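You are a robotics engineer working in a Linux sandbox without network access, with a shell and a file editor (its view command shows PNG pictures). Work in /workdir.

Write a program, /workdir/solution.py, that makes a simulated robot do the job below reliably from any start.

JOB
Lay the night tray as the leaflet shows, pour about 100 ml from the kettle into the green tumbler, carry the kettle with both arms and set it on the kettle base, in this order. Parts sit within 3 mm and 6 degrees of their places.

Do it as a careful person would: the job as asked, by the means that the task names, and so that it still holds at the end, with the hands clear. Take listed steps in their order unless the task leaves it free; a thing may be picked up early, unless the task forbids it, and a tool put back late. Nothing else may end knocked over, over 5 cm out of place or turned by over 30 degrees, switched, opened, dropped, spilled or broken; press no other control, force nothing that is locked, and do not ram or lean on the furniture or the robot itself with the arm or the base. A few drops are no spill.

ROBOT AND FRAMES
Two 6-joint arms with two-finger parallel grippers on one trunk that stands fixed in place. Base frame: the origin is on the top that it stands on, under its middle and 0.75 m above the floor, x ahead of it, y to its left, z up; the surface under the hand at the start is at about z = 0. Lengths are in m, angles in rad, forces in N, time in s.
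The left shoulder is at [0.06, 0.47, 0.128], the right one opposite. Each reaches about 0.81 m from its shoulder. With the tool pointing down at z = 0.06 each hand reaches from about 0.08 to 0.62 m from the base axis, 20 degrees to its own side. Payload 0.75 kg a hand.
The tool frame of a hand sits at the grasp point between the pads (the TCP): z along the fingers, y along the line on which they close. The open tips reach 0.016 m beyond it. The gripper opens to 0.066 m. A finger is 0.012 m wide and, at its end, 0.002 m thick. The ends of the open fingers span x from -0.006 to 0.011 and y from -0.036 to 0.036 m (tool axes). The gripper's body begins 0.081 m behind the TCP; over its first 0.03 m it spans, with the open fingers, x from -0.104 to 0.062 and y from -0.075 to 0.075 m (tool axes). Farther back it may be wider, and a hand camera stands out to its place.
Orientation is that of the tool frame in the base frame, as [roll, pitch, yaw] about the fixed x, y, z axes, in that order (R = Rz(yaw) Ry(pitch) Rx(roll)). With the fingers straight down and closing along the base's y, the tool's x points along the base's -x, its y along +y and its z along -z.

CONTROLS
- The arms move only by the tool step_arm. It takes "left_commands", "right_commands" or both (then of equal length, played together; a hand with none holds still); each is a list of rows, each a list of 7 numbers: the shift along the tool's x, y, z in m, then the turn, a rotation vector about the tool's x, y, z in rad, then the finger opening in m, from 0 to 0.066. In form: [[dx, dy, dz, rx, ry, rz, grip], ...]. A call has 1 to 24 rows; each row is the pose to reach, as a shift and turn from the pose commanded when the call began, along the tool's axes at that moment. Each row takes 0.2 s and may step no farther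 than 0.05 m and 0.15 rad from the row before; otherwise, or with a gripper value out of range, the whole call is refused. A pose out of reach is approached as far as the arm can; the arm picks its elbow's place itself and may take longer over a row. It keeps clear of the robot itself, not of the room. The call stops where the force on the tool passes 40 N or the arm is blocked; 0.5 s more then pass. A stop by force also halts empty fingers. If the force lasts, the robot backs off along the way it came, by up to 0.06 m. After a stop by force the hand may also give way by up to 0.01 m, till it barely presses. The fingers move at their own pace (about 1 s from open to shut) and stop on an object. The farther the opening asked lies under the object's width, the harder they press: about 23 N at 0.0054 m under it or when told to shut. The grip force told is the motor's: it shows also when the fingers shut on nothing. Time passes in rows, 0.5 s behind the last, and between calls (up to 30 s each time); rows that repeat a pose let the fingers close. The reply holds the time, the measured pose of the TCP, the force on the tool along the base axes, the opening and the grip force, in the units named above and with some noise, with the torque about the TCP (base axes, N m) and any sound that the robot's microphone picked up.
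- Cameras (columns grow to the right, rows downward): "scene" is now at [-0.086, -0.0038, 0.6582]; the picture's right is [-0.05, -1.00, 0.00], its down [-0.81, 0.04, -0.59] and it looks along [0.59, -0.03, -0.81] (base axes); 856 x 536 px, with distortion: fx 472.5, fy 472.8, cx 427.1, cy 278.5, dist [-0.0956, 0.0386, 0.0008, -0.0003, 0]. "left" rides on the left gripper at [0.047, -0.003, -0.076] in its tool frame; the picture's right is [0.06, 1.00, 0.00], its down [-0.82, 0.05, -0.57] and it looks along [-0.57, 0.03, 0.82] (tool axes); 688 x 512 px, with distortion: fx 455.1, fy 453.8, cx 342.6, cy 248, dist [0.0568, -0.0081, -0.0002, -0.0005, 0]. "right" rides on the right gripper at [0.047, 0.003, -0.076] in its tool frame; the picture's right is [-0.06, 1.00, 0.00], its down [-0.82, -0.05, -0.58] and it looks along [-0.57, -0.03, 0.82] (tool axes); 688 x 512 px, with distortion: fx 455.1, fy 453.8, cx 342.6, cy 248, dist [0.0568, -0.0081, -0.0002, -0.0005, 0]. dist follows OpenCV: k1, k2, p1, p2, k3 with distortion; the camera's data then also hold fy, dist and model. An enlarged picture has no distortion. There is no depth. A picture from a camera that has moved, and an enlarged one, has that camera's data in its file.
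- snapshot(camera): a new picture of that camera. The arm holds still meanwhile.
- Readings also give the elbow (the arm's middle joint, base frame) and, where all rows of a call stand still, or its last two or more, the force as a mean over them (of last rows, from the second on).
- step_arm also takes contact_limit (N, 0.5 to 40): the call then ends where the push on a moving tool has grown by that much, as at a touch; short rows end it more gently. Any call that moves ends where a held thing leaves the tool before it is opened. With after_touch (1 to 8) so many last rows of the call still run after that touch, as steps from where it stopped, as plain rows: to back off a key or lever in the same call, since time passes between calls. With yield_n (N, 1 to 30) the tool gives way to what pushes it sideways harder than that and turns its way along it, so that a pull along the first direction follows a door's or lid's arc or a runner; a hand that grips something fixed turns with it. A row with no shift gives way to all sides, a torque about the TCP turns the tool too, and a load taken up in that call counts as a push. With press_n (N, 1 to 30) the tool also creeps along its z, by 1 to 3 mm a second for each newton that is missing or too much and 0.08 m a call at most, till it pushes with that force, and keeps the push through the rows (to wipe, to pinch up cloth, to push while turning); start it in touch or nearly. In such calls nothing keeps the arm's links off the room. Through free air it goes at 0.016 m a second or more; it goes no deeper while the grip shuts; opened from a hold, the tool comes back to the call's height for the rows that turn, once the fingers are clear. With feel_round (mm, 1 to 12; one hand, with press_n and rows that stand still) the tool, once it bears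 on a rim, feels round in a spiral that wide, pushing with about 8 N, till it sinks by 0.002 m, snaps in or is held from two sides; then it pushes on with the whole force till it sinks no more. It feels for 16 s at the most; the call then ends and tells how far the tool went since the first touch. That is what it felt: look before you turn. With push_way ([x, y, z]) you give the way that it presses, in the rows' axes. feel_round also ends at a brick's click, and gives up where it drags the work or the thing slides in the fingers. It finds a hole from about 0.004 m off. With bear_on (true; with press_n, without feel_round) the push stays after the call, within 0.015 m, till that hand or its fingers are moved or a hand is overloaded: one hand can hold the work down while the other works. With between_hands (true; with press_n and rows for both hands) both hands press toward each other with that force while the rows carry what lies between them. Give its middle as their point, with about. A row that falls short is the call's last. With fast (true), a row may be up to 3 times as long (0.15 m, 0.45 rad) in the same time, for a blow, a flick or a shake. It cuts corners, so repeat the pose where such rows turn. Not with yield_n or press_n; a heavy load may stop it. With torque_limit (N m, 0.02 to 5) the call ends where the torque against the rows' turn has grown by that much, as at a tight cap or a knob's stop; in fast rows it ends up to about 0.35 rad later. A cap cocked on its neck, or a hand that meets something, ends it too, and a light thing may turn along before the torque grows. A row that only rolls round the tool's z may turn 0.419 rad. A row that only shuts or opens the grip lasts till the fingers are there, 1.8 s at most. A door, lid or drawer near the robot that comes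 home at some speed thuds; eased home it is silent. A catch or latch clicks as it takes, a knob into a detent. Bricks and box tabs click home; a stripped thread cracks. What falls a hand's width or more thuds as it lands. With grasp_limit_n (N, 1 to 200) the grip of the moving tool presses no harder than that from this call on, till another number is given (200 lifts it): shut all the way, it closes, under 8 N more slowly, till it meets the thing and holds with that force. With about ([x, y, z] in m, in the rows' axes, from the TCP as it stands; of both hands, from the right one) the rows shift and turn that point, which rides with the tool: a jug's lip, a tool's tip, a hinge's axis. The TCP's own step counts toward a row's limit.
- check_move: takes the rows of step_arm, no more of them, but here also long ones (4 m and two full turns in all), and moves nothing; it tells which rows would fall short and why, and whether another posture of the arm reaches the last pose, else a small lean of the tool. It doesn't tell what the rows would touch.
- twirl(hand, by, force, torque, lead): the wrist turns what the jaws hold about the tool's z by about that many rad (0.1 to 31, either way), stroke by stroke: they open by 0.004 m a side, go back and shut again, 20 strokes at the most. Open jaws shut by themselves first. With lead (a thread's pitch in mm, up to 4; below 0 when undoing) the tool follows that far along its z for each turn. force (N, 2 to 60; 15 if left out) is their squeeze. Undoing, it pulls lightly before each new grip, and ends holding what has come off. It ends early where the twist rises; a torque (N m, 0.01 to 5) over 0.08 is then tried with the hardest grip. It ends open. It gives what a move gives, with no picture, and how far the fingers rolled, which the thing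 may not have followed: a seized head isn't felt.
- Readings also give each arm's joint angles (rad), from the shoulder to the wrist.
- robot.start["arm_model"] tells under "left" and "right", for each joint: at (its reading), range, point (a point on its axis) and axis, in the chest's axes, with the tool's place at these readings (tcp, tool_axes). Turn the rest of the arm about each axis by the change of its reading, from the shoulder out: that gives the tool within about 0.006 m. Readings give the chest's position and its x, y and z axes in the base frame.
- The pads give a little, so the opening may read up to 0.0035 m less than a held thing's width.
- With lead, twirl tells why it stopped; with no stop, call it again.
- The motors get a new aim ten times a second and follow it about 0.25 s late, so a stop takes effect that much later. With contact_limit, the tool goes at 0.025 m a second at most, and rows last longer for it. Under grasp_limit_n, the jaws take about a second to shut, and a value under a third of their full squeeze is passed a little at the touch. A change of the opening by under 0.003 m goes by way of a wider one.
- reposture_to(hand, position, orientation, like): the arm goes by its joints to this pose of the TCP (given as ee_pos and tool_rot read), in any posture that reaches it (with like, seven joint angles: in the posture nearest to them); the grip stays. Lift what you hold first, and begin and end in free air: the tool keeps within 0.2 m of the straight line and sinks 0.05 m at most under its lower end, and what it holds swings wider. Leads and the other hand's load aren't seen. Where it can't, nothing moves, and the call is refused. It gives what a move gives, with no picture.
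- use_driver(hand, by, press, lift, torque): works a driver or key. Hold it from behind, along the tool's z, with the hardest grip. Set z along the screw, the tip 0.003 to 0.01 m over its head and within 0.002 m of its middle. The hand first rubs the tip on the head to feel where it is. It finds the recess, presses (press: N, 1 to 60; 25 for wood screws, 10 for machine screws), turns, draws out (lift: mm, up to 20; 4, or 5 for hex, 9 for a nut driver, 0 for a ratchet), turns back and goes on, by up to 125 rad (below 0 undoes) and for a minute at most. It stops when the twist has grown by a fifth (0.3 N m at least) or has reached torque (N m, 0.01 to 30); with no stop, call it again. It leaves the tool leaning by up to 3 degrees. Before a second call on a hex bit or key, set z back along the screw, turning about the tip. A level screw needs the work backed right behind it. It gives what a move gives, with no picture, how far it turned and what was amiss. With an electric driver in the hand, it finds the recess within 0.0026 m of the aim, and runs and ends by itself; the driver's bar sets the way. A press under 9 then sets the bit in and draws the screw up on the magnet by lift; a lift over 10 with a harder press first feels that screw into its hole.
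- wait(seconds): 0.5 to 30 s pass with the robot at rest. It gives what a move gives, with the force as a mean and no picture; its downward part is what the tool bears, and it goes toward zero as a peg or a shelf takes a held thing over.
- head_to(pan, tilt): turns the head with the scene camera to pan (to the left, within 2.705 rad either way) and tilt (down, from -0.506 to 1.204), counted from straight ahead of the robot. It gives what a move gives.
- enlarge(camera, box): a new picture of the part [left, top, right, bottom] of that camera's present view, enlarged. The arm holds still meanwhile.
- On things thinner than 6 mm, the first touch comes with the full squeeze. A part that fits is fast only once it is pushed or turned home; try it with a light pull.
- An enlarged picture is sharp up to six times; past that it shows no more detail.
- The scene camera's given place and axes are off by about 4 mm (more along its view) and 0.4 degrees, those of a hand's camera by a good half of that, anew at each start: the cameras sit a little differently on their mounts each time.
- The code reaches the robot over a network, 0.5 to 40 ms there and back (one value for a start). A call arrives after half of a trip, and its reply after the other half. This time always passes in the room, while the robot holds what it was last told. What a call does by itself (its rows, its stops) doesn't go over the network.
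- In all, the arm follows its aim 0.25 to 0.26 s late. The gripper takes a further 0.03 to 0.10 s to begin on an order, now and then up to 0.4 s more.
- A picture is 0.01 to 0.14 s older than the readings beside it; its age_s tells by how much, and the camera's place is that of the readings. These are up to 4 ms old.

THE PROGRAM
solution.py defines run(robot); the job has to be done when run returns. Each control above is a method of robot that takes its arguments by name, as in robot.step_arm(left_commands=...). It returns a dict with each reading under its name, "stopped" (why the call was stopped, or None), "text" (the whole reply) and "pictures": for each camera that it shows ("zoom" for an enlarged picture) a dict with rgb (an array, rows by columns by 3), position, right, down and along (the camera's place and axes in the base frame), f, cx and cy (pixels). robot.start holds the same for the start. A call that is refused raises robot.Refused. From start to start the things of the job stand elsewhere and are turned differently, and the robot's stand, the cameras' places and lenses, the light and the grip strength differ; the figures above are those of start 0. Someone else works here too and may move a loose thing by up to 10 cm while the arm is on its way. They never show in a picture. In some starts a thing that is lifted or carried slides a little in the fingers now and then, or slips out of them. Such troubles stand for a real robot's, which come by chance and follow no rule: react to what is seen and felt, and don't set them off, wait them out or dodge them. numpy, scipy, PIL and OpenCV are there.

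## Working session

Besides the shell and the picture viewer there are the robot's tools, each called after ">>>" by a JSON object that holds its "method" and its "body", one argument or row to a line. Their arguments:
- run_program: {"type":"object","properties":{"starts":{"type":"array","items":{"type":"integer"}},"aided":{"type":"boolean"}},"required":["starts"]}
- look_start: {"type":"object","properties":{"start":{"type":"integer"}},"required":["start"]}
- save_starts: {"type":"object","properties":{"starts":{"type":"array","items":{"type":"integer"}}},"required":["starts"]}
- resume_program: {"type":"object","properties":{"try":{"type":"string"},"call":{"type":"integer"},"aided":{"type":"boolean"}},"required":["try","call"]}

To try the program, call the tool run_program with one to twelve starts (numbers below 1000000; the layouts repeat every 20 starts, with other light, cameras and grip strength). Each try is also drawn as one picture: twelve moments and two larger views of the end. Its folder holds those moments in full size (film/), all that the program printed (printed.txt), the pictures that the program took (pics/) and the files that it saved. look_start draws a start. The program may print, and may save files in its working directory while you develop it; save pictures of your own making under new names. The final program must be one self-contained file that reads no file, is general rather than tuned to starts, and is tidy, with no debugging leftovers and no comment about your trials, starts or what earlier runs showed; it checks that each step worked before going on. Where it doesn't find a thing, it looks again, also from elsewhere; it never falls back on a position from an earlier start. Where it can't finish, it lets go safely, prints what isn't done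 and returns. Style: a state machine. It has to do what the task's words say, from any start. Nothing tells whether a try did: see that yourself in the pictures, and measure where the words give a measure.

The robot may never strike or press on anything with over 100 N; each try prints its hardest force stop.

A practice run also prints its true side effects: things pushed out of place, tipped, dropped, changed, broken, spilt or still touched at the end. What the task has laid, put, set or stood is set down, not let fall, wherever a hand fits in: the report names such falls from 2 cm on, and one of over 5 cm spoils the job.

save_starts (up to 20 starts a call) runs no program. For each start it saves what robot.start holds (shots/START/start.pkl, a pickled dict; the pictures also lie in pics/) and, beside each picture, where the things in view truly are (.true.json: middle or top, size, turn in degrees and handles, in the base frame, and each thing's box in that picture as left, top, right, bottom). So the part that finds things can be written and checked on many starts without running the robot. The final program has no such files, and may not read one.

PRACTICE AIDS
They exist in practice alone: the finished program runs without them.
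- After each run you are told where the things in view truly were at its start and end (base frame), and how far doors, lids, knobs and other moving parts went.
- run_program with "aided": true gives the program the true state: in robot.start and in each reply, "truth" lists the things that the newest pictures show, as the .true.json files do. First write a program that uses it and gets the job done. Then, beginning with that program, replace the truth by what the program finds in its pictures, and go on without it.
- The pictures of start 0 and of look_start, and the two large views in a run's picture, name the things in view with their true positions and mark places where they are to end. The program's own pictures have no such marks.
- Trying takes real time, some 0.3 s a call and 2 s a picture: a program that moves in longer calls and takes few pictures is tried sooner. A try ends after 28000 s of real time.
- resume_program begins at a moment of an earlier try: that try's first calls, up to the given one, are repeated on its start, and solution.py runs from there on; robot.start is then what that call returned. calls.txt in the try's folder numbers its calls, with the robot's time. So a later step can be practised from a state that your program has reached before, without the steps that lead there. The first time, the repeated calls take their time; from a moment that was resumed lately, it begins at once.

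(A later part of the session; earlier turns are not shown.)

```bash
cd /workdir; cat src/f_eyes.py src/g_planner.py src/h_calibration.py
```

```text
# ---------------------------------------------------------------------------------- looking

GOOD_FIT, SURE_FIT, SURE_WORTH = 0.4, 0.65, 0.31
DESK = np.array([(x, y, 0.0) for x in np.arange(0.0, 0.63, 0.008) for y in np.arange(-0.5, 0.38, 0.008)])


class Eyes:
    """Takes pictures, and finds things in them."""

    def __init__(self, rig, things):
        self.rig, self.things = rig, things
        self.scene_error = np.eye(4)

    def look(self, arm=None, box=None):
        """A view from the head or from an arm's hand, or an enlarged part of it."""
        robot, camera = self.rig.robot, arm.side if arm else "scene"
        reply = robot.enlarge(camera=camera, box=box) if box else robot.snapshot(camera=camera)
        view = View(reply["pictures"]["zoom" if box else camera], arm)
        if arm:
            arm.refine(view.pose @ inverse(arm.mount))
            view.pose = arm.camera(arm.q)
        else:
            view.pose = view.pose @ self.scene_error
        for other in self.rig.arms:
            for points in other.hulls()[:2 if other is arm else None]:
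                view.hide(points, 0.002 if other is arm else 0.004)
        return view

    def overview(self, arm=None):
        """A view that knows the desk's tint."""
        view = self.look(arm)
        pixels = view.project(DESK[(np.abs(DESK[:, :2] - [0.32, 0]) < [0.22, 0.4]).all(1)])
        view.desk_tint = np.median(view.tints(pixels[None, view.in_sight(pixels)])[0], 0)
        return view

    def zoom(self, view, middle, radius):
        size = np.array(view.hidden.shape[::-1])
        half = size * np.clip(radius / view.grain(middle) / size[1], 1 / 12, 1 / 2)
        centre = np.clip(view.project(middle), half, size - half)
        enlarged = self.look(view.arm, np.rint(np.r_[centre - half, centre + half]).astype(int).tolist())
        enlarged.desk_tint = view.desk_tint
        return enlarged

    def others(self, thing):
        return [solid for other in self.things if other is not thing for solid in other.solids()]

    def clear_view(self, views, thing, pose):
        """Hides what stands before a thing at this pose; gives the height up to which it is sunk in something."""
        middle, others = placed(pose, thing.shape.middle), self.others(thing)
        for view in views:
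            view.hidden, eye = view.robot.copy(), origin(view.pose)
            for solid in others:
                corners = solid.points()
                if corners[:, 2].max() > 0.025 and (thing.is_flat or norm(corners.mean(0) - eye) < norm(middle - eye)):
                    view.hide(corners)
        foot = origin(pose) + 0.006 * Z
        return max([-1.0] + [solid.points()[:, 2].max() + 0.001 for solid in others if solid.distance(foot) < 0])

    def match(self, thing, guess, views, spread, reaches=(0.004, 0.003, 0.002, 0.001), axes=np.eye(4)):
        found = Match(thing.shape, guess, views, spread, reaches, self.clear_view(views, thing, guess), axes)
        found.quality *= min(1.0, found.seen / (2.5 * thing.shape.size))
        return found

    def match_near(self, thing, view, spot, reach, tries=8):
        """The best fit of a thing that rests within reach of a spot."""
        poses = thing.resting(spot * [1, 1, 0] + 0.004 * Z, thing.stances)
        guesses = search(view, thing.shape, poses, reach, self.clear_view([view], thing, poses[0]))
        return self.best_of(thing, view, guesses[:tries])

    def best_of(self, thing, view, guesses):
        """The best fit from any of the guesses, judged by edges and colours."""
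        fits = []
        for guess in guesses:
            if isinstance(thing, Part):
                found = self.match(thing, guess, [view], ([0.005, 0.005, 0.002], 0.12))
                found.pose = self.come_to_rest(thing, found.pose, view)
            else:
                found = self.match(thing, guess, [view], thing.looseness, (0.012, 0.006, 0.003, 0.0015))
            found.worth = found.quality * (0.3 + self.colour_fit(thing, view, found.pose))
            fits.append(found)
        return max(fits, key=lambda found: found.worth)

    def measure(self, thing, view, spot):
        """Like match_near, and tries whether a part rather leans a little."""
        found = self.match_near(thing, view, spot, 0.025)
        if isinstance(thing, Part) and found.quality > 0.7 * GOOD_FIT:
            nudges = about(thing.shape.middle, spin([0 * X, X, -X, Y, -Y], 9 * DEG))
            found = self.best_of(thing, view, found.pose @ nudges)
        return found

    @staticmethod
    def colour_fit(thing, view, pose):
        """How well the colours at a pose suit a thing (0 to 1)."""
        outside = thing.points + 0.005 * unit(placed(inverse(pose), origin(view.pose)) - thing.points)
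        points = thing.points[clearance(outside[:, None], thing.body) > 0.001]
        pixels = view.project(placed(pose, 0.88 * points + 0.12 * thing.shape.middle))
        coats = np.searchsorted(thing.coat_heights[1:] * MM, points[:, 2])
        seen = view.in_sight(pixels)
        return thing.likeness(view.tints(pixels[None])[0], coats) @ seen / (seen.sum() + 1)

    def come_to_rest(self, part, pose, view):
        """One view leaves the distance open: slides a part along the line of sight until something bears it."""
        ray = placed(pose, part.shape.middle) - origin(view.pose)
        rises = np.arange(20) * MM - placed(pose, part.shape.points)[:, 2].min()
        poses = shift(np.outer(rises / ray[2], ray)) @ pose
        floors = [thing.solids()[0] for thing in self.things if thing.is_flat and thing.pose is not None]
        first = (clearance(placed(poses, part.shape.points), floors) > -0.002).argmax()
        return poses[first + 2 * (first > 0)]

    def confirm(self, thing, view):
        """The fit of a thing that still is where it was last seen, else None."""
        if thing.pose is None:
            return None
        found = self.match(thing, thing.pose, [view], thing.looseness, (0.004, 0.002, 0.001))
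        return found if found.quality > GOOD_FIT and is_near(found.pose, thing.pose, 0.005, 7 * DEG) else None

    def match_seated(self, part, seat, view):
        """The fit of a part that sits in its recess; a card may have slid along its slot."""
        if part.can_stand:
            return self.match(part, seat, [view], (0.0005, 0.012), (0.002, 0.001))
        guesses = [seat @ shift(mm(x, 0, 0)) @ spin(X, angle * DEG) for x in range(-15, 16, 3) for angle in (-4, -2, 0, 2, 4)]
        spread = [0.002, 0.0005, 0.0005], [0.015, 0.02, 0.005]
        return max((self.match(part, guess, [view], spread, (0.002, 0.001), seat) for guess in guesses),
                   key=lambda found: found.quality)

    def likely_spots(self, thing, view, coat, count=6):
        """The free spots on the desk over which one of a thing's colours shows most."""
        height, width = view.robot.shape
        alike = thing.likeness(view.tints(np.dstack(np.meshgrid(range(width), range(height)))), coat) * (view.robot == 0)
        eye, spots = origin(view.pose), DESK + thing.shape.middle[2] * Z
        alike = cv2.GaussianBlur(alike, (0, 0), 0.3 * thing.shape.size * view.focal[0] / eye[2])
        pixels = view.project(spots)
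        u, v = np.rint(pixels).astype(int).clip(0, [width - 1, height - 1]).T
        view.hidden = view.robot
        sight_lines = spots[:, None] + unit(eye - spots)[:, None] * np.arange(0, 0.25, 0.04)[:, None]
        scores = alike[v, u] * view.in_sight(pixels) * (clearance(sight_lines, self.others(thing) + TRUNK[2:]) > 0)
        scores[clearance(DESK[:, None] + 0.012 * Z, self.others(thing)) < 0.002] *= 0.3
        found = []
        while len(found) < count and scores.max() > 0.02:
            found.append(DESK[scores.argmax()])
            scores[norm(DESK - found[-1]) < thing.shape.size] = 0
        return found

    def candidates(self, thing, view):
        """Places where the view seems to show a thing, the likeliest first."""
        spots = [spot for coat in range(len(thing.tints)) for spot in self.likely_spots(thing, view, coat)]
        fits = [self.match_near(thing, view, spot, 0.7 * thing.shape.size, 4) for spot in spots]
        middles = []
        for found in sorted(fits, key=lambda found: -found.worth):
            middle = placed(found.pose, thing.shape.middle)
            if all(norm(middle - other) > 0.02 for other in middles):
                middles.append(middle)
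        return middles[:3]

    def find(self, thing, view):
        """Measures a thing in enlarged pictures: first where it was, then wherever the view seems to show it."""
        radius, best = thing.shape.size + 0.025, None
        if thing.pose is not None:
            best = self.confirm(thing, self.zoom(view, thing.middle(), radius))
        if not best:
            thing.pose, fits = None, []
            for middle in self.candidates(thing, view):
                fits.append(self.measure(thing, self.zoom(view, middle, radius), middle))
                if fits[-1].worth > SURE_WORTH:
                    break
            best = max((found for found in fits if found.quality > GOOD_FIT), key=lambda found: found.worth, default=None)
        if best:
            thing.pose = best.pose
        return best

    def level_head(self, tray, view):
        """Corrects the head's camera so that the tray lies flat on the desk."""
        view = self.zoom(view, tray.middle(), tray.shape.size + 0.025)
        seen = self.match(tray, tray.pose, [view], (0.01, 0.02), (0.005, 0.003, 0.0015, 0.001)).pose
        tray.pose = shift(-seen[2, 3] * Z) @ levelled(seen)
        self.scene_error = self.scene_error @ inverse(view.pose) @ tray.pose @ inverse(seen) @ view.pose

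    def match_from_afar(self, tray, view):
        """The fit of the tray in the picture of a hand that may be centimetres from where it is read."""
        guesses = about(tray.middle(), yaws(7, 3, -6)) @ tray.pose
        guesses = [tray.pose] + search(view, tray.shape, guesses, 0.05, self.clear_view([view], tray, tray.pose))[:3]
        fits = [self.match(tray, guess, [view], (0.02, 0.06), (0.016, 0.01, 0.006, 0.003, 0.002, 0.001)) for guess in guesses]
        return max(fits, key=lambda found: found.quality)

    def match_before_hand(self, part, view, head):
        """The fit of a part that the hand is about to take; the head could not well tell how far off it is."""
        guesses = list(shift(np.outer(mm(0, 7, -7, 14), unit(part.middle() - origin(head.pose)))) @ part.pose)
        guesses += search(view, part.shape, [part.pose], 0.012, self.clear_view([view], part, part.pose))
        fits = [self.match(part, guess, [view], ([0.004, 0.004, 0.002], 0.06), (0.005, 0.003, 0.002, 0.001)) for guess in guesses]
        return max(fits, key=lambda found: found.quality - 5 * norm(origin(found.pose) - origin(part.pose)))

    def match_held(self, part, arm, views):
        """The fit of a part between the fingers, where it may have slid down or swung."""
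        tool, spread, swings = arm.tool(), ([0.004, 0.001, 0.004], [0.015, 0.08, 0.015]), (0, -8, 8, -17, 17, -28, 28, -42, 42)
        if not part.can_stand:  # the fingers hide most of a card from the head
            views, spread, swings = views[:1], ([0.003, 0.0005, 0.003], [0.005, 0.04, 0.005]), swings[:1]
        found = self.match(part, part.pose, views, spread, axes=tool)
        if found.quality < SURE_FIT + 0.05:
            guesses = [shift(mm(0, 0, -drop)) @ about(origin(tool), spin(tool[:3, 1], angle * DEG)) @ part.pose
                       for angle in swings for drop in (0, 5, 10, 15, 21, -5)]
            guesses.sort(key=lambda guess: -self.match(part, guess, views, spread, (0.004,), tool).quality)
            other = max((self.match(part, guess, views, spread, axes=tool) for guess in guesses[:6]),
                        key=lambda other: other.quality)
            if other.quality > found.quality + 0.06 and other.seen > 0.7 * found.seen:
                found = other
        return found

# ---------------------------------------------------------------------------------- planning

BACK_OFF, LIFT = 0.055, 0.04
STAGE_COST, EASY = 1.5, 3.0
ROLLS = np.array([0, -12, 12, -24, 24]) * DEG  # a part that is pinched this much askew rights itself
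# The sides and the back of the desk hold the room's own things; hands and arms keep out of there.
CLUTTER = [Solid(mm(150, -900, 0), mm(700, -360, 81)), Solid(mm(450, -900, 0), mm(700, -570, 215)),
           Solid(mm(310, 250, 0), mm(700, 900, 102)), Solid(mm(310, 350, 0), mm(700, 900, 210)),
           Solid(mm(620, -900, 0), mm(900, 900, 900))]
FREE_DESK = np.array([(x, y, 0) for x in np.arange(0.1, 0.41, 0.025) for y in np.arange(-0.28, 0.21, 0.025)])
DETOURS = np.array([(aside, inward, up) for up in (0, 0.03, 0.07, 0.12, 0.19, 0.28)
                    for aside, inward in ((0, 0), (0, 0.06), (0, 0.13), (0.07, 0.02), (-0.07, 0.02))][1:])

Move = collections.namedtuple("Move", "cost arm start grasp roll goal is_final")


def hand_down(arm, x, side, z, pitch=0):
    return arm.solve(frame(np.array([x, -side * arm.sign, z]), -Z, Y) @ spin(Y, pitch * DEG))[0]


def parked(arm):
    return hand_down(arm, 0.22, 0.38, 0.33)


class Planner:
    """Chooses grasps and ways that keep clear of all that is known to be there."""

    def __init__(self, rig, things):
        self.rig, self.things = rig, things

    def obstacles(self, arm=None, leave_out=()):
        solids = [solid for thing in self.things if thing not in leave_out for solid in thing.solids()]
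        return solids + TRUNK + [solid for other in self.rig.arms if arm and other is not arm for solid in other.solids()]

    def route(self, arm, goal, held=None):
        """Postures that lead to a goal by the joints: straight if that is free, else by way of others."""
        tips = finger_points(arm.width)
        if held:
            tips = np.vstack([tips, placed(inverse(arm.tool()) @ held.pose, held.points)])
        solids = self.obstacles(arm, [held]) + CLUTTER[-1:]
        nodes = [arm.aim, goal, parked(arm)]
        for tool in arm.tool(np.array(nodes[:2])):
            inward = frame(np.zeros(3), Z, (origin(arm.shoulder) - origin(tool)) * [1, 1, 0])
            q, room = arm.solve(shift(turned(inward, DETOURS)) @ tool)
            nodes += list(q[room > 0])
        nodes = np.array(nodes)
        tcps, gaps = origin(arm.tool(nodes)), arm.gaps(nodes, tips, solids, CLUTTER)
        lengths = np.abs(nodes[:, None] - nodes).max(-1) + 3 * norm(tcps[:, None] - tcps) + 0.15

        @functools.cache
        def least_gap(a, b):
            share = np.linspace(0, 1, 2 + int(lengths[a, b] / 0.06))[:, None]
            return arm.gaps(nodes[a] + share * (nodes[b] - nodes[a]), tips, solids, CLUTTER).min()

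        for margin in (0.025, 0.012, 0.005) if held else (0.045, 0.025, 0.012, 0.005):
            needs = np.minimum(margin, np.r_[gaps[:2] - 0.003, np.full(len(nodes) - 2, margin)])
            open_legs = lengths * np.outer(gaps > needs, gaps > needs)
            for _ in range(250):
                onward = dijkstra(open_legs, indices=1, return_predecessors=True)[1]
                if onward[0] < 0:
                    break
                way = [0]
                while way[-1] != 1:
                    way.append(onward[way[-1]])
                legs = sorted(zip(way, way[1:]), key=lambda leg: gaps[list(leg)].min())
                closed = next(((a, b) for a, b in legs if least_gap(a, b) < min(needs[a], needs[b])), None)
                if not closed:
                    return nodes[way[1:]]
                open_legs[closed] = open_legs[closed[::-1]] = 0
        raise Trouble(f"no free way for the {arm.side} arm")

    @staticmethod
    def costs(arm, part, poses, grasps, solids, rolls=(0.0,)):
        """How awkward it is to take or leave a part with each grasp, as [pose or roll, turn, grasp]."""
        tools = np.array(poses)[:, None, None] @ part.turns[:, None] @ grasps @ spin(X, rolls)[:, None, None]
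        costs = np.full(tools.shape[:3], np.inf)
        chosen = (tools[..., 2, 2] < -0.2) & (np.abs(tools[..., 2, 1]) < (0.45 if len(poses) == 1 else 0.1))
        tools = tools[chosen]
        q, room = arm.solve(np.array([tools, tools @ shift(-0.4 * BACK_OFF * Z), tools @ shift(-BACK_OFF * Z),
                                      shift(LIFT * Z) @ tools]))
        room = np.minimum(room.min(0), 0.6 - np.abs(q - q[0]).max((0, 2)))
        chosen[chosen], tools, q, room = room > 0, tools[room > 0], q[:, room > 0], room[room > 0]
        if len(tools):
            tips = np.array([finger_points(opening) for opening in part.opening(grasps)])[chosen.nonzero()[2]]
            gaps = arm.gaps(q, tips, solids, CLUTTER).min(0)
            cost = (0.06 / (room + 0.05) + 0.004 / gaps + 2.5 * (1 + tools[:, 2, 2]) + 4 * tools[:, 2, 1] ** 2
                    + 0.03 * q[0, :, 5] ** 2 + 0.4 * (clearance(placed(tools, tips), CLUTTER) < 0))
            costs[chosen] = np.where(gaps > 0.0015, cost, np.inf)
        return costs

    @staticmethod
    def stages(part, solids):
        """Poses on free spots of the desk where a part can be left and taken anew."""
        gaps = np.minimum(clearance(FREE_DESK[:, None] + 0.004 * Z, solids + CLUTTER) - part.shape.size, 0.05)
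        spots = []
        while len(spots) < 8 and gaps.max() > 0.012:
            spots.append(FREE_DESK[(gaps - 0.1 * norm(FREE_DESK - [0.25, 0, 0])).argmax()])
            gaps[norm(FREE_DESK - spots[-1]) < 0.08] = -1
        stances = yaws(360 / len(part.turns), 30)
        if lean(part.pose) > 45 * DEG:
            stances = np.concatenate([stances, combined(yaws(360, 45), [spin(X, math.pi / 2)])])
        return [pose for spot in spots for pose in part.resting(spot, stances)]

    def next_move(self, part, seat, others):
        """The part and its next move; or, if others hem it in, one of them and its move out of the way."""
        move = self.move(part, seat)
        crowds = (crowd for count in (1, 2, 3) for crowd in itertools.combinations(others, count))
        for crowd in () if move else crowds:
            if self.move(part, seat, leave_out=crowd):
                moves = [(other, self.move(other, None)) for other in crowd]
                if any(move for _, move in moves):
                    return min((pair for pair in moves if pair[1]), key=lambda pair: pair[1].cost)
        return part, move

    def move(self, part, seat, held=None, leave_out=()):
        """The next move toward a part's seat (with no seat: out of the way), or None.

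        held is (arm, grasp) once the part is in a hand."""
        solids = {arm: self.obstacles(arm, [part, *leave_out]) for arm in self.rig.arms}
        seats = [] if seat is None else [seat]
        move = self.best_move(part, seats, [], held, solids)
        if (not move or move.cost > EASY) and part.can_stand:
            move = self.best_move(part, seats, self.stages(part, self.obstacles(None, [part])), held, solids)
        return move

    def best_move(self, part, seats, stages, held, solids):
        goals, best = seats + stages, None
        if not goals:
            return None
        tables = {arm: self.costs(arm, part, goals, part.grasps, solids[arm]) for arm in self.rig.arms}
        table = np.hstack([costs.min(1) + part.grasp_costs / 2 for costs in tables.values()])
        to_come = np.r_[np.zeros(len(seats)), np.full(len(stages), np.inf if seats else 0.0)]
        for _ in range(2):
            to_come = np.minimum(to_come, STAGE_COST + (table + (table + to_come[:, None]).min(0)).min(1))
        for arm in held[:1] if held else self.rig.arms:
            if held:
                grasps, taking, to_come = held[1][None], np.zeros((1, 1, 1)), np.minimum(to_come, 50)
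                leaving = self.costs(arm, part, goals, grasps, solids[arm])
            else:
                grasps, leaving, rolls = part.grasps, tables[arm], ROLLS if part.can_stand else ROLLS[:1]
                taking = self.costs(arm, part, [part.pose], grasps, solids[arm], rolls)
                taking += part.grasp_costs + 14 * rolls[:, None, None] ** 2
            total = taking.min((0, 1)) + leaving + to_come[:, None, None]
            goal, turn, chosen = np.unravel_index(total.argmin(), total.shape)
            roll, first_turn = np.unravel_index(taking[..., chosen].argmin(), taking.shape[:2])
            if total.min() < (best.cost if best else np.inf):
                best = Move(total.min(), arm, part.pose @ part.turns[first_turn], grasps[chosen], spin(X, ROLLS[roll]),
                            goals[goal] @ part.turns[turn], goal < len(seats))
        return best

# ---------------------------------------------------------------------------------- calibrating

ERROR_SPREADS = np.r_[np.full(6, 0.03), np.full(3, 0.007), np.full(3, 0.008), 0.002, 0.002, 0.004, np.full(3, 0.004)]
SIGHT_NOISE = np.r_[np.full(3, 0.0003), np.full(3, 0.0015)]


def camera_slopes(arm, q, point):
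    """How a point that rides with the hand's camera shifts and turns with each of the arm's errors."""
    back = inverse(arm.camera(q))
    motions = [about(-point, arm.camera(q, arm.errors + 1e-5 * nudge) @ back) for nudge in np.eye(18)]
    return np.stack([untwist(motion) / 1e-5 for motion in motions], -1)


def viewpoints(arm, planner, point, count=6):
    """Postures from which pictures of a point tell the most about an arm's errors."""
    random = np.random.default_rng(0)
    ways = unit(random.normal(0, 0.55, (2500, 3)) * [1, 1, 0] - Z)
    cameras = frame(point - ways * random.uniform(0.2, 0.36, (2500, 1)), ways, random.normal(size=(2500, 3)) * [1, 1, 0])
    q, room = arm.solve(cameras @ spin(X, -0.2) @ inverse(arm.mount))
    q = q[(room > 0.12) & (arm.tool(q)[:, 2, 2] < -0.4)][:400]
    solids = planner.obstacles(arm) + CLUTTER
    sight_lines = point + (origin(arm.camera(q)) - point)[:, None] * np.linspace(0.2, 1, 12)[:, None]
    q = q[(arm.gaps(q, finger_points(OPEN), solids) > 0.06) & (clearance(sight_lines, solids) > 0.015)]
    if len(q) < count:
        raise Trouble(f"the {arm.side} hand cannot get a view of the tray")
    slopes = camera_slopes(arm, q, point) / SIGHT_NOISE[:, None]
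    gains, known, chosen = np.swapaxes(slopes, 1, 2) @ slopes, np.diag(ERROR_SPREADS ** -2.0), [arm.aim]
    for _ in range(count):
        best = (np.linalg.slogdet(known + gains)[1] - 0.15 * np.abs(q - chosen[-1]).max(1)).argmax()
        known = known + gains[best]
        chosen.append(q[best])
    return chosen[1:]


def fit_errors(arm, sightings, point):
    """Sets an arm's errors from sightings: (joint readings, true pose of the camera, information).

    Gives the largest miss that is left."""
    q, cameras, information = map(np.array, zip(*sightings))
    weights = np.linalg.inv(np.linalg.inv(information + np.eye(6)) + np.diag(SIGHT_NOISE ** 2))
    prior = np.diag(ERROR_SPREADS ** -2.0)
    for _ in range(5):
        slopes, misses = camera_slopes(arm, q, point), untwist(about(-point, cameras @ inverse(arm.camera(q))))
        weighted = np.swapaxes(slopes, 1, 2) @ weights
        arm.errors = arm.errors + np.linalg.solve(
            (weighted @ slopes).sum(0) + prior, (weighted @ misses[..., None]).sum(0)[:, 0] - prior @ arm.errors)
    return norm(misses[:, :3]).max()
```

```bash
cd /workdir; cat dev/trace.py; cat dev/tr.sh; cat dev/u3.py; cat dev/rl.py; cat dev/ov.py
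```

```text
# ======== development wrapper (not part of the final program)
import pickle, time, traceback, os, io, sys
np.set_printoptions(precision=1, suppress=True, linewidth=200)
RESUME = None
class Proxy:
    def __init__(s, robot): s.robot, s.n, s.start, s.Refused, s.clock, s.truth, s.calls = robot, 0, robot.start, robot.Refused, 0, None, []
    def __getattr__(s, name):
        def call(**kw):
            s.n += 1
            try: r = getattr(s.robot, name)(**kw)
            except s.robot.Refused as e:
                note(f'   REFUSED {name} {e}'); raise
            s.clock = r.get('clock', s.clock); s.truth = r.get('truth', s.truth)
            s.calls.append((s.n, name, kw, {k: v for k, v in r.items() if k != 'pictures'},
                            {a.side: dict(aim=a.aim.copy(), trim=a.trim.copy(), way=a.way.copy(), load=a.load.copy(), told=a.told.copy()) for a in TR['job'].rig.arms} if 'job' in TR else None))
            if r.get('stopped'): note(f"   STOP {r['stopped']}")
            if r.get('sound') or 'thud' in r.get('text', ''): note('   SOUND ' + str(r.get('sound') or r['text'][-200:]))
            return r
        return call
TR = {}
def note(*a):
    with open('trace.txt', 'a') as f: print(f"{TR['px'].n:4d}", *a, file=f)
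class Pk(pickle.Pickler):
    def persistent_id(s, o):
        if isinstance(o, Proxy): return ('robot',)
        if isinstance(o, type) and globals().get(o.__name__) is o and o.__module__ == Job.__module__: return ('class', o.__name__)
        if isinstance(o, Shape): return ('class', next(k for k, v in globals().items() if v is o))
        if isinstance(o, View):
            return ('view', o.file, {k: v for k, v in o.__dict__.items() if k not in ('rgb', 'blurs', 'hidden', 'robot')}, np.packbits(o.hidden), np.packbits(o.robot))
        if isinstance(o, dict) and 'pictures' in o: return ('dict', {k: v for k, v in o.items() if k != 'pictures'})
class Unpk(pickle.Unpickler):
    robot = None
    def persistent_load(s, p):
        if p[0] == 'robot': return s.robot
        if p[0] == 'class': return globals()[p[1]]
        if p[0] == 'dict': return p[1]
        v = View.__new__(View); v.__dict__.update(p[2]); v.blurs = {}
        v.rgb = cv2.imread(p[1])[:, :, ::-1].astype(np.float32); h, w = v.rgb.shape[:2]
        v.hidden, v.robot = (np.unpackbits(m)[:h * w].reshape(h, w).copy() for m in p[3:])
        return v
def dump(o, name):
    os.makedirs('st', exist_ok=True)
    with open(f'st/{name}.pkl', 'wb') as f: Pk(f).dump(o)
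def undump(path, robot=None):
    u = Unpk(open(path, 'rb')); u.robot = robot; return u.load()
def overlay(tag, thing, found, views):
    os.makedirs('ov', exist_ok=True); ims = []
    for k, view in enumerate(views):
        im = np.clip(view.rgb[:, :, ::-1] * min(2.5, 130 / view.rgb.mean()), 0, 255).astype(np.uint8).copy()
        im[view.hidden > 0] = im[view.hidden > 0] * 0.75 + np.uint8([40, 0, 40])
        for u in view.outline(thing.shape, shift(found.state[6 + 3 * k:9 + 3 * k]) @ found.pose)[1]:
            if abs(u).max() < 1e4: cv2.circle(im, (int(u[0] * 16), int(u[1] * 16)), 20, (0, 255, 0), -1, cv2.LINE_AA, 4)
        ims.append(im[:512])
    im = np.hstack(ims); cv2.putText(im, f"{TR['px'].n} {tag} {thing.name} q{found.quality:.2f}", (4, 26), 0, .9, (0, 255, 255), 2)
    cv2.imwrite(f"ov/{TR['px'].n:04d}_{tag}_{thing.name.split()[-1]}.jpg", im)
def off(a, b):
    w = untwist(inverse(a) @ b); return f'{w[:3] * 1e3}mm {w[3:] / DEG}deg'
def install():
    look = Eyes.look
    def look2(s, arm=None, box=None):
        v = look(s, arm, box)
        os.makedirs('vw', exist_ok=True); v.file = os.path.abspath(f"vw/{TR['px'].n:04d}.png")
        cv2.imwrite(v.file, v.rgb[:, :, ::-1].astype(np.uint8), [cv2.IMWRITE_PNG_COMPRESSION, 1]); v.truth = TR['px'].truth; return v
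    Eyes.look = look2
    depth = [0]
    def spy(name, get):
        f = getattr(Eyes, name)
        def g(s, thing, *a, **k):
            before = thing.pose; top = not depth[0]
            if top and name != 'confirm': dump((s, thing, a, k), f"f{TR['px'].n:04d}_{name}_{thing.name.split()[-1]}")
            depth[0] += 1
            try: m = f(s, thing, *a, **k)
            finally: depth[0] -= 1
            if name == 'match': TR['q'] = m.quality
            if top and name == 'confirm':
                if not m and before is not None: note(f'   not confirmed: {thing.name} q{TR["q"]:.2f}')
            elif top:
                note(f"   {name} {thing.name} q{m.quality:.2f} w{m.worth:.2f} seen{m.seen * 1e3:.0f}", off(before, m.pose) if before is not None else (placed(m.pose, thing.shape.middle) * 1e3, f'lean{lean(m.pose) / DEG:.0f}'))
                overlay(name[6:] or name, thing, m, m.views)
            return m
        setattr(Eyes, name, g)
    for name in ('match', 'match_near', 'measure', 'match_from_afar', 'match_before_hand', 'match_held', 'confirm', 'match_seated'):
        if name == 'match_near':
            def quiet(s, *a, f=Eyes.match_near, **k):
                depth[0] += 1
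                try: return f(s, *a, **k)
                finally: depth[0] -= 1
            Eyes.match_near = quiet
        else: spy(name, None)
    settle = Rig.settle
    def settle2(s, arm, tool, *a, **k):
        n = TR['px'].n; r = settle(s, arm, tool, *a, **k); note(f"   settle {TR['px'].n - n} calls", (origin(arm.tool()) - origin(tool)) * 1e3, untwist(arm.tool() @ inverse(tool))[3:] / DEG); return r
    Rig.settle = settle2
    grip = Rig.set_grip
    def grip2(s, arms, *a, **k):
        r = grip(s, arms, *a, **k); note('   grip', a, [f"{x.width * 1e3:.1f} {s.reply[x.side + '_gripper_force']}N" for x in arms]); return r
    Rig.set_grip = grip2
    cmove = Carrier.move
    def cmove2(s, stage, *a, **k):
        n = TR['px'].n; r = cmove(s, stage, *a, **k); rep = s.rig.reply
        tr = [(o['centre'], o['yaw'], o['tilt']) for o in TR['px'].truth or [] if o['name'] == 'kettle']
        note(f"   carry {stage:.1f} felt{lean(s.felt()) / DEG:.1f} t{rep['clock']:.1f} miss", (s.misses() * 1e3).ravel().round(0), 'off', (s.offsets * 1e3).ravel().round(0), 'w', [round(x.width * 1e3, 1) for x in s.rig.arms],
             'F', np.r_[rep['left_contact_force'], rep['right_contact_force']].round(0), tr or ''); return r
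    Carrier.move = cmove2
    flow, level, blue = Gauge.shows_flow, Gauge.level, Gauge.blueness
    def flow2(a, b):
        c = np.abs(a - b)[np.isfinite(a - b)]; r = flow(a, b)
        note(f"   flow {r} seen{c.size / a.size:.2f} q25 {np.quantile(c, .25):.4f} n", [int((c > t).sum()) for t in (.04, .06, .08, .12)]); return r
    def level2(s, b):
        r = level(s, b); note(f"   level {r * 1e3:.0f} {millilitres(r):.0f}ml t{TR['px'].clock:.1f}"); return r
    def blue2(s):
        b = blue(s); os.makedirs('bl', exist_ok=True); np.save(f"bl/{TR['px'].n:04d}.npy", b.astype(np.float16)); return b
    Gauge.shows_flow, Gauge.level, Gauge.blueness = staticmethod(flow2), level2, blue2
    plan = plan_pour
    def plan2(*a):
        r = plan(*a); note(f'   pour turn{r[0].turn / DEG:.0f}', [(g[:3, 3] * 1e3, g[:3, 2] * 10, round(p, 2)) for g, p in r[1:]]); return r
    globals()['plan_pour'] = plan2
    move = Planner.move
    def move2(s, part, *a, **k):
        m = move(s, part, *a, **k)
        note(f'   plan {part.name}', m and f"{m.arm.side} cost{m.cost:.1f} final{int(m.is_final)} lean{180 - lean(m.start @ m.grasp) / DEG:.0f}>{180 - lean(m.goal @ m.grasp) / DEG:.0f} h{m.grasp[2, 3] * 1e3:.0f} roll{untwist(m.roll)[3] / DEG:.0f} from{origin(m.start) * 1e3} to{origin(m.goal) * 1e3}"); return m
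    Planner.move = move2
    for state in State:
        if state is State.DONE: continue
        def wrapped(s, f=getattr(Job, state.name.lower()), state=state):
            px = TR['px']; dump((state.name, s), f's{px.n:04d}_{state.name.lower()}')
            note(f"{state.name} {s.part.name if s.part else ''} clock{px.clock:.0f} real{time.time() - TR['t0']:.0f} cpu{time.process_time():.0f}")
            try: return f(s)
            except Trouble as e:
                note('   TROUBLE', e); raise
        setattr(Job, state.name.lower(), wrapped)
def run(robot):
    TR.update(px=Proxy(robot), t0=time.time()); install(); px = TR['px']
    try:
        if RESUME:
            name, job = undump(RESUME, px); px.n = int(os.path.basename(RESUME)[1:5]); job.state = State[name]
            if 'patch' in globals(): patch(job)
        else: job = Job(px)
        TR['job'] = job
        job.run()
    except Exception:
        note(traceback.format_exc()); print(traceback.format_exc()[-700:])
    finally:
        pickle.dump(px.calls, open('calls.pkl', 'wb')); note(f"END clock{px.clock:.0f} real{time.time() - TR['t0']:.0f} cpu{time.process_time():.0f}")
#!/bin/bash
# tr.sh run from to
awk -v a=$2 -v b=${3:-99999} '$1>=a && $1<=b' /workdir/runs/$1*/trace.txt | sed -e 's/  */ /g' -e 's/\[ /[/g' -e 's/ \]/]/g' -e 's/ w0.00//' -e 's/ real[0-9]* cpu[0-9]*//' -e 's/np.float64(\([0-9.]\{5\}\)[0-9]*)/\1/' -e 's/(array(//' | awk '!(/ match card q/ && $1==last){print} {last=/ match card q/?$1:0}' | cut -c1-170
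from rl import *
run,name=sys.argv[1:3];last=None
for n,c,kw,r,st in calls(run):
    if int(sys.argv[3])<=n<=int(sys.argv[4]):
        o=[o for o in r.get('truth') or [] if name in o['name']]
        if o:
            d={k:v for k,v in o[0].items() if k in('centre','yaw','foot_top_z','size','tilt','up')}
            if d!=last:print(n,c,d)
            last=d
# run library: load dumped fits/states of a traced run
exec(open("/workdir/dev/lib.py").read())
__name__='__main__'
exec(open('/workdir/dev/trace.py').read())
def R(run):return glob.glob(f'/workdir/runs/{run}*')[0]
def get(run,pat):
    f=sorted(glob.glob(f'{R(run)}/st/{pat}*'))[0];o=undump(f)
    fresh={t.name:t for t in make_things()}
    for t in (o[0].things if isinstance(o[0],Eyes) else o[1].things):t.__dict__.update({k:v for k,v in fresh[t.name].__dict__.items() if k!='pose'})
    return o
def calls(run):return pickle.load(open(R(run)+'/calls.pkl','rb'))
def view_at(run,k,job):
    C={c[0]:c for c in calls(run)}
    js=[j for j in glob.glob(R(run)+'/pics/*.json') if not j.endswith('true.json') and not j.split('/')[-1].startswith('000')];js.sort(key=lambda j:int(j.split('/')[-1].split('_')[0]))
    p=json.load(open(js[[c for c in sorted(C) if C[c][1] in('snapshot','enlarge')].index(k)]));p['rgb']=cv2.imread(f'{R(run)}/vw/{k:04d}.png')[:,:,::-1];v=View(p);v.pose=v.pose@job.eyes.scene_error;return v
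def last_tray_zoom(run,n):return max(c[0] for c in calls(run) if c[0]<=n and c[1]=='snapshot' and c[2]['camera']=='scene')+1
# ov.py run cols width pattern...  -> v/a.png
import sys,glob,cv2,numpy as np
run=glob.glob(f'/workdir/runs/{sys.argv[1]}*')[0];cols=int(sys.argv[2]);W=int(sys.argv[3]);fs=[]
for p in sys.argv[4:]:
    fs+=sorted(glob.glob(f'{run}/vw/{p[1:].zfill(4)}*.png')) if p[0]=='p' else sorted(glob.glob(f'{run}/film/{p[1:]}*.png')) if p[0]=='f' else sorted(glob.glob(f'{run}/ov/{p.zfill(4) if p.isdigit() else p}*.jpg'))
ims=[cv2.imread(f) for f in fs]
ims=[cv2.resize(i,(W,int(i.shape[0]*W/i.shape[1])),interpolation=cv2.INTER_AREA) for i in ims];H=max(i.shape[0] for i in ims)
ims=[np.pad(i,((0,H-i.shape[0]),(0,0),(0,0))) for i in ims]
while len(ims)%cols:ims.append(ims[0]*0)
cv2.imwrite('/workdir/v/a.png',np.vstack([np.hstack(ims[i:i+cols]) for i in range(0,len(ims),cols)]));print([f.split('/')[-1] for f in fs])
```

```bash
cd /workdir; dev/tr.sh 015_start40 0 260 | head -170
```

```text
 0 BEGIN clock0
 5 measure tray q0.78 w0.76 seen1968 [258.8, 168.2, 10.5]), 'lean0')
 6 match tray q0.78 seen1969 [-0. 0.3 -0.3]mm [0.1 0.1 0.1]deg
 6 LOOK clock4
 9 measure leaflet q0.78 w0.77 seen1432 [493.2, -276.1, 138.3]), 'lean0')
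 10 measure board q0.74 w0.80 seen1188 [270.6, -138.3, 4.1]), 'lean0')
 11 measure kettle q0.50 w0.35 seen1155 [484.2, 255.7, 115.]), 'lean0')
 12 measure card holder q0.81 w0.56 seen450 [251.2, -78.3, 24.]), 'lean0')
 13 measure tin q0.82 w0.80 seen252 [135.5, 4.6, 31.]), 'lean0')
 14 measure honey jar q0.74 w0.45 seen397 [563.1, 100.1, 22.8]), 'lean0')
 15 measure tumbler q0.73 w0.42 seen515 [338.7, -37. , 63.1]), 'lean0')
 15 CALIBRATE clock4
 18 match_from_afar tray q0.81 seen1234 [-11.2 1.7 3.5]mm [0.4 1.9 -2.1]deg
 22 match_from_afar tray q0.84 seen1368 [-2.5 -0.3 0.5]mm [0.7 0.6 0.5]deg
 25 match_from_afar tray q0.79 seen1513 [2.5 5. 1.6]mm [0.1 -0.3 0.]deg
 29 match_from_afar tray q0.86 seen1473 [0.2 0.8 -0.2]mm [0.1 -0.1 0.]deg
 33 match_from_afar tray q0.81 seen1616 [-0.1 -0.1 -0.1]mm [-0. -0. -0.]deg
 38 match_from_afar tray q0.80 seen1302 [-0. -0.2 0.5]mm [-0.1 0.1 -0.]deg
 38 LOOK clock80
 42 CALIBRATE clock89
 45 match_from_afar tray q0.83 seen1472 [9.1 -8. -8.6]mm [-0.2 -1.5 1.6]deg
 49 match_from_afar tray q0.82 seen1421 [-3.6 2. 1.7]mm [0.1 0.4 -0.6]deg
 54 match_from_afar tray q0.79 seen1547 [0.2 2.3 0.3]mm [0.4 -0.1 -0.]deg
 58 match_from_afar tray q0.75 seen1774 [-0.2 0.4 0.]mm [-0.4 0. -0.]deg
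 61 match_from_afar tray q0.81 seen1620 [0.3 0.1 -0.8]mm [0.3 0.1 -0.]deg
 64 match_from_afar tray q0.75 seen1714 [-0.3 -0.5 -0.2]mm [0.1 0. 0.1]deg
 64 LOOK clock137
 67 CHOOSE clock142
 68 plan card holder left cost2.2 final1 lean20>20 h30 roll0 from[251.5 -78.3 8.8] to[221.4 120.2 5.]
 68 REACH card holder clock142
 73 match_before_hand card holder q0.84 seen347 [0.2 -0.1 -1.2]mm [0.2 0.3 0.]deg
 74 settle 1 calls [-1.4 -1. 2.2] [-0.3 0. -0.2]
 74 GRASP card holder clock157
 75 settle 1 calls [-0.6 -0.9 3.2] [0. -0.2 0.1]
 76 match card holder q0.85 seen343 [0.2 0.2 0.4]mm [-0. -0.9 0.]deg
 78 grip (0.0,) ['22.9 28.9N']
 78 LIFT card holder clock162
 81 match_held card holder q0.86 seen285 [0.8 0.5 0.1]mm [-0.1 -1.5 0.1]deg
 81 CARRY card holder clock164
 81 plan card holder left cost1.1 final1 lean21>21 h31 roll0 from[250.9 -76.7 44.5] to[221.4 120.2 5.]
 82 ALIGN card holder clock168
 85 match tray q0.82 seen1552 [0.4 -0. 0.]mm [0. -0. -0.]deg
 85 match_held card holder q0.83 seen405 [-1.3 0.1 -1.6]mm [0.3 3.6 -0.1]deg
 88 match tray q0.83 seen1513 [0.1 -0.2 -0.]mm [0. -0. -0.]deg
 88 match_held card holder q0.84 seen383 [-0.1 0.1 0.1]mm [0.2 0.2 -0.]deg
 88 INSERT card holder clock171
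 89 settle 1 calls [-0.7 -0.3 1.3] [-0. -0.2 -0.1]
 95 match tray q0.82 seen858 [0.3 0.3 0.1]mm [0.2 0. 0.1]deg
 95 match_held card holder q0.83 seen278 [0.3 -0.1 -0.1]mm [-0.2 -0.6 0.1]deg
 95 RELEASE card holder clock179
 97 grip (0.041,) ['40.9 0.0N']
 98 LOOK card holder clock184
 101 match card holder q0.78 seen381 [0.1 0.5 0.2]mm [-0.3 -0.1 -0.1]deg
 101 CHOOSE card holder clock189
 102 plan card right cost2.1 final1 lean20>20 h46 roll0 from[311.9 -224.1 8.] to[221.8 120. 18.6]
 102 REACH card clock189
 104 match_before_hand card q0.74 seen180 [-1.3 -0.6 1.1]mm [0.3 0.1 0.2]deg
 105 settle 1 calls [1.4 -0.5 2.2] [0.4 -0.3 -0.1]
 105 GRASP card clock196
 106 settle 1 calls [1. -0.3 2.5] [0.3 -0.2 -0.2]
 107 match card q0.75 seen172 [0.6 0.1 -0.]mm [0. -0.2 -0.2]deg
 109 grip (0.0,) ['0.9 29.3N']
 109 LIFT card clock200
 112 match_held card q0.77 seen106 [0.6 -0. -0.1]mm [0. -0.2 -0.1]deg
 112 CARRY card clock202
 112 plan card right cost0.7 final1 lean19>20 h47 roll0 from[308.4 -224.1 45.6] to[221.8 120. 18.6]
 114 ALIGN card clock209
 117 match tray q0.79 seen1521 [0.2 0.1 -0.5]mm [0. 0.1 0.]deg
 117 match_held card q0.73 seen102 [1.2 -0.1 0.4]mm [-0.1 -0.5 -0.1]deg
 117 INSERT card clock210
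 120 settle 3 calls [-0.6 0.2 -0.] [0.1 0.1 -0.]
 121 settle 1 calls [-0.7 0.5 4.7] [0.5 -0.1 0.1]
 123 match tray q0.79 seen1173 [-0.1 -0.1 0.4]mm [0.1 0. 0.]deg
 123 match_held card q0.49 seen67 [0.7 -0. 0.4]mm [0. -0.3 0.]deg
 123 RELEASE card clock216
 125 grip (0.019,) ['18.9 0.0N']
 126 LOOK card clock222
 130 match card holder q0.74 seen81 [-0.2 -0.3 -0.1]mm [0.2 -0.2 0.2]deg
 130 match card q0.30 seen440 [-16.1 0. -0.]mm [-3.8 -0.1 0.]deg
 130 CHOOSE card clock228
 130 plan card left cost1.7 final1 lean2>0 h46 roll0 from[221.5 123. 18.4] to[221.8 120. 18.5]
 130 REACH card clock228
 132 match_before_hand card q0.86 seen137 [-2.8 -2.9 5.9]mm [-0.1 0. -0.1]deg
 133 settle 1 calls [0.2 -0.1 1.7] [0.3 -0. 0.]
 133 GRASP card clock237
 134 settle 1 calls [1.2 -0.4 2.] [-0.3 -0.2 0.]
 135 match card q0.82 seen148 [-1.3 0.1 -1.2]mm [0.3 -0.4 0.1]deg
 137 grip (0.0,) ['0.9 28.4N']
 137 LIFT card clock242
 140 match_held card q0.83 seen129 [-0.5 0.3 1.1]mm [0.2 -0.7 -0.]deg
 140 CARRY card clock243
 140 plan card left cost0.4 final1 lean2>1 h47 roll0 from[218.7 129.5 61.2] to[221.8 120. 18.5]
 141 ALIGN card clock244
 144 match tray q0.81 seen1446 [-0.2 -0.6 -0.9]mm [0. 0. -0.2]deg
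 144 match_held card q0.76 seen131 [0.8 -0.1 -0.9]mm [-0.1 1.5 -0.]deg
 144 INSERT card clock245
 147 settle 3 calls [0.1 -0.1 1.6] [-0.3 -0.3 -0.1]
 148 settle 1 calls [0.5 -0.5 7.9] [-0.5 -0.4 -0.]
 150 match tray q0.81 seen1307 [0. -0.7 0.3]mm [0. 0.1 -0.1]deg
 150 match_held card q0.64 seen99 [0.1 0.2 -0.6]mm [-0.1 0.7 -0.]deg
 151 ALIGN card clock253
 154 match tray q0.79 seen1432 [0.5 -0.9 0.3]mm [0.1 0. -0.1]deg
 154 match_held card q0.75 seen129 [-0.2 -0.2 0.3]mm [0.1 -1.1 -0.]deg
 154 INSERT card clock254
 157 settle 3 calls [0.1 -0.3 1.2] [0.3 -0. 0.]
 158 settle 1 calls [0.6 -0.7 6.5] [-0.2 -0.2 0.1]
 160 match tray q0.80 seen1306 [0.2 -0.7 0.1]mm [0. 0. -0.1]deg
 160 match_held card q0.60 seen94 [-0. 0.1 -0.1]mm [-0. 1. -0.1]deg
 161 ALIGN card clock261
 164 match tray q0.78 seen1423 [0.9 -0.9 0.4]mm [0.1 -0. -0.2]deg
 164 match_held card q0.79 seen128 [0.5 -0.1 -0.2]mm [0. -0.6 0.1]deg
 164 INSERT card clock262
 165 settle 1 calls [-0.6 0.6 1.1] [-0.2 0.2 0.1]
 168 settle 3 calls [-0. -0.4 6.2] [0. -0.1 0.]
 170 match tray q0.80 seen1299 [0.3 -0.5 0.1]mm [0. 0.1 -0.1]deg
 170 match_held card q0.61 seen94 [-0.1 0.1 -0.]mm [-0. 0.4 -0.1]deg
 171 ALIGN card clock270
 174 match tray q0.79 seen1430 [0.4 -1. 0.4]mm [0.1 0. -0.1]deg
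 174 match_held card q0.76 seen129 [-0.3 -0.1 0.4]mm [0. -0.6 0.1]deg
 174 INSERT card clock271
 177 settle 3 calls [0. 0.6 1.5] [0.2 -0.1 -0.2]
 178 settle 1 calls [0.2 -0.5 6.6] [-0.2 -0.3 -0.]
 180 match tray q0.81 seen1300 [0.2 -0.7 0.1]mm [0. 0.1 -0.1]deg
 180 match_held card q0.62 seen98 [-0.1 0.1 -0.]mm [-0. 0.5 -0.1]deg
 181 ALIGN card clock278
 184 match tray q0.78 seen1426 [0.3 -0.6 0.3]mm [0.1 0. -0.1]deg
 184 match_held card q0.77 seen128 [0.3 -0.1 -0.2]mm [0. -0.2 0.1]deg
 184 INSERT card clock279
 185 settle 1 calls [0.4 0.1 2.8] [0.2 0.4 0.2]
 186 settle 1 calls [0.1 -0.8 6.4] [-0.2 -0.1 -0.1]
 188 match tray q0.81 seen1302 [0.6 -0.5 0.3]mm [0. 0.1 -0.1]deg
 188 match_held card q0.63 seen98 [-0.1 0.1 0.]mm [-0. 0.2 -0.]deg
 189 ALIGN card clock284
 192 match tray q0.79 seen1424 [0.5 -0.8 0.7]mm [0.1 0. -0.1]deg
 192 match_held card q0.76 seen126 [-0. -0.1 0.1]mm [0. -0.4 0.]deg
 192 INSERT card clock285
 193 settle 1 calls [-0.4 0.9 2.1] [0.2 0. 0.]
 196 settle 3 calls [0.5 -0.1 6.1] [-0.1 0.2 -0.]
 198 match tray q0.81 seen1308 [0.7 -0.4 -0.1]mm [0. 0.1 -0.1]deg
 198 match_held card q0.63 seen97 [-1.2 0. 1.]mm [-0. -0.4 -0.1]deg
 199 ALIGN card clock292
 202 match tray q0.79 seen1417 [0.5 -0.8 0.8]mm [0. 0. -0.1]deg
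 202 match_held card q0.78 seen127 [1. -0. -0.8]mm [0. 0.5 0.1]deg
 202 INSERT card clock293
 203 settle 1 calls [-0.4 0.1 1.9] [0.3 0.1 0.1]
 204 settle 1 calls [0.3 -0.3 6.2] [-0.1 -0.1 -0.1]
 206 match tray q0.81 seen1294 [0.8 -0.3 0.1]mm [0. 0.1 -0.1]deg
 206 match_held card q0.66 seen100 [0.1 0.2 -0.2]mm [-0. 0.7 -0.]deg
 207 GIVE_UP card clock298
 207 END clock298
```

```bash
cd /workdir; python dev/u3.py 015_start40 card 100 210 | cut -c1-220; python dev/ov.py 015_start40 2 900 0123_held 0130_seated_card 0150_held 0160_held
```

```text
100 snapshot {'centre': [0.217, 0.123, 0.02], 'size': [0.06, 0.024, 0.03], 'yaw': 87.0, 'tilt': 0, 'foot_top_z': [0.005, 0.035]}
121 step_arm {'centre': [0.216, 0.123, 0.02], 'size': [0.06, 0.024, 0.03], 'yaw': 87.0, 'tilt': 0, 'foot_top_z': [0.005, 0.035]}
138 step_arm {'centre': [0.216, 0.124, 0.02], 'size': [0.06, 0.024, 0.03], 'yaw': 86.0, 'tilt': 0, 'foot_top_z': [0.005, 0.035]}
151 step_arm {'centre': [0.215, 0.124, 0.02], 'size': [0.06, 0.024, 0.03], 'yaw': 87.0, 'tilt': 2, 'foot_top_z': [0.005, 0.036]}
152 step_arm {'centre': [0.216, 0.123, 0.02], 'size': [0.06, 0.024, 0.03], 'yaw': 86.0, 'tilt': 0, 'foot_top_z': [0.005, 0.035]}
161 step_arm {'centre': [0.216, 0.123, 0.02], 'size': [0.06, 0.024, 0.03], 'yaw': 87.0, 'tilt': 1, 'foot_top_z': [0.005, 0.035]}
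162 step_arm {'centre': [0.216, 0.123, 0.02], 'size': [0.06, 0.024, 0.03], 'yaw': 86.0, 'tilt': 0, 'foot_top_z': [0.005, 0.035]}
166 step_arm {'centre': [0.216, 0.123, 0.02], 'size': [0.06, 0.024, 0.03], 'yaw': 87.0, 'tilt': 0, 'foot_top_z': [0.005, 0.035]}
167 step_arm {'centre': [0.215, 0.123, 0.02], 'size': [0.06, 0.024, 0.03], 'yaw': 87.0, 'tilt': 0, 'foot_top_z': [0.005, 0.035]}
168 step_arm {'centre': [0.216, 0.122, 0.02], 'size': [0.06, 0.024, 0.03], 'yaw': 87.0, 'tilt': 0, 'foot_top_z': [0.005, 0.035]}
171 step_arm {'centre': [0.216, 0.123, 0.02], 'size': [0.06, 0.024, 0.03], 'yaw': 86.0, 'tilt': 0, 'foot_top_z': [0.005, 0.035]}
178 step_arm {'centre': [0.216, 0.122, 0.02], 'size': [0.06, 0.024, 0.03], 'yaw': 87.0, 'tilt': 0, 'foot_top_z': [0.005, 0.035]}
181 step_arm {'centre': [0.216, 0.123, 0.02], 'size': [0.06, 0.024, 0.03], 'yaw': 86.0, 'tilt': 0, 'foot_top_z': [0.005, 0.035]}
186 step_arm {'centre': [0.216, 0.122, 0.02], 'size': [0.06, 0.024, 0.03], 'yaw': 86.0, 'tilt': 0, 'foot_top_z': [0.005, 0.035]}
189 step_arm {'centre': [0.216, 0.123, 0.02], 'size': [0.06, 0.024, 0.03], 'yaw': 86.0, 'tilt': 0, 'foot_top_z': [0.005, 0.035]}
194 step_arm {'centre': [0.216, 0.122, 0.02], 'size': [0.06, 0.024, 0.03], 'yaw': 86.0, 'tilt': 0, 'foot_top_z': [0.005, 0.035]}
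195 step_arm {'centre': [0.216, 0.122, 0.02], 'size': [0.06, 0.024, 0.03], 'yaw': 87.0, 'tilt': 0, 'foot_top_z': [0.005, 0.035]}
199 step_arm {'centre': [0.216, 0.122, 0.02], 'size': [0.06, 0.024, 0.03], 'yaw': 86.0, 'tilt': 2, 'foot_top_z': [0.005, 0.036]}
200 step_arm {'centre': [0.216, 0.122, 0.02], 'size': [0.06, 0.024, 0.03], 'yaw': 86.0, 'tilt': 0, 'foot_top_z': [0.005, 0.035]}
204 step_arm {'centre': [0.216, 0.122, 0.02], 'size': [0.06, 0.024, 0.03], 'yaw': 87.0, 'tilt': 0, 'foot_top_z': [0.005, 0.035]}
207 step_arm {'centre': [0.216, 0.122, 0.02], 'size': [0.06, 0.024, 0.03], 'yaw': 86.0, 'tilt': 0, 'foot_top_z': [0.005, 0.035]}Traceback (most recent call last):
  File "/workdir/dev/ov.py", line 7, in <module>
    ims=[cv2.resize(i,(W,int(i.shape[0]*W/i.shape[1])),interpolation=cv2.INTER_AREA) for i in ims];H=max(i.shape[0] for i in ims)
                                                                                                     ~~~^^^^^^^^^^^^^^^^^^^^^^^^^
ValueError: max() iterable argument is empty
```

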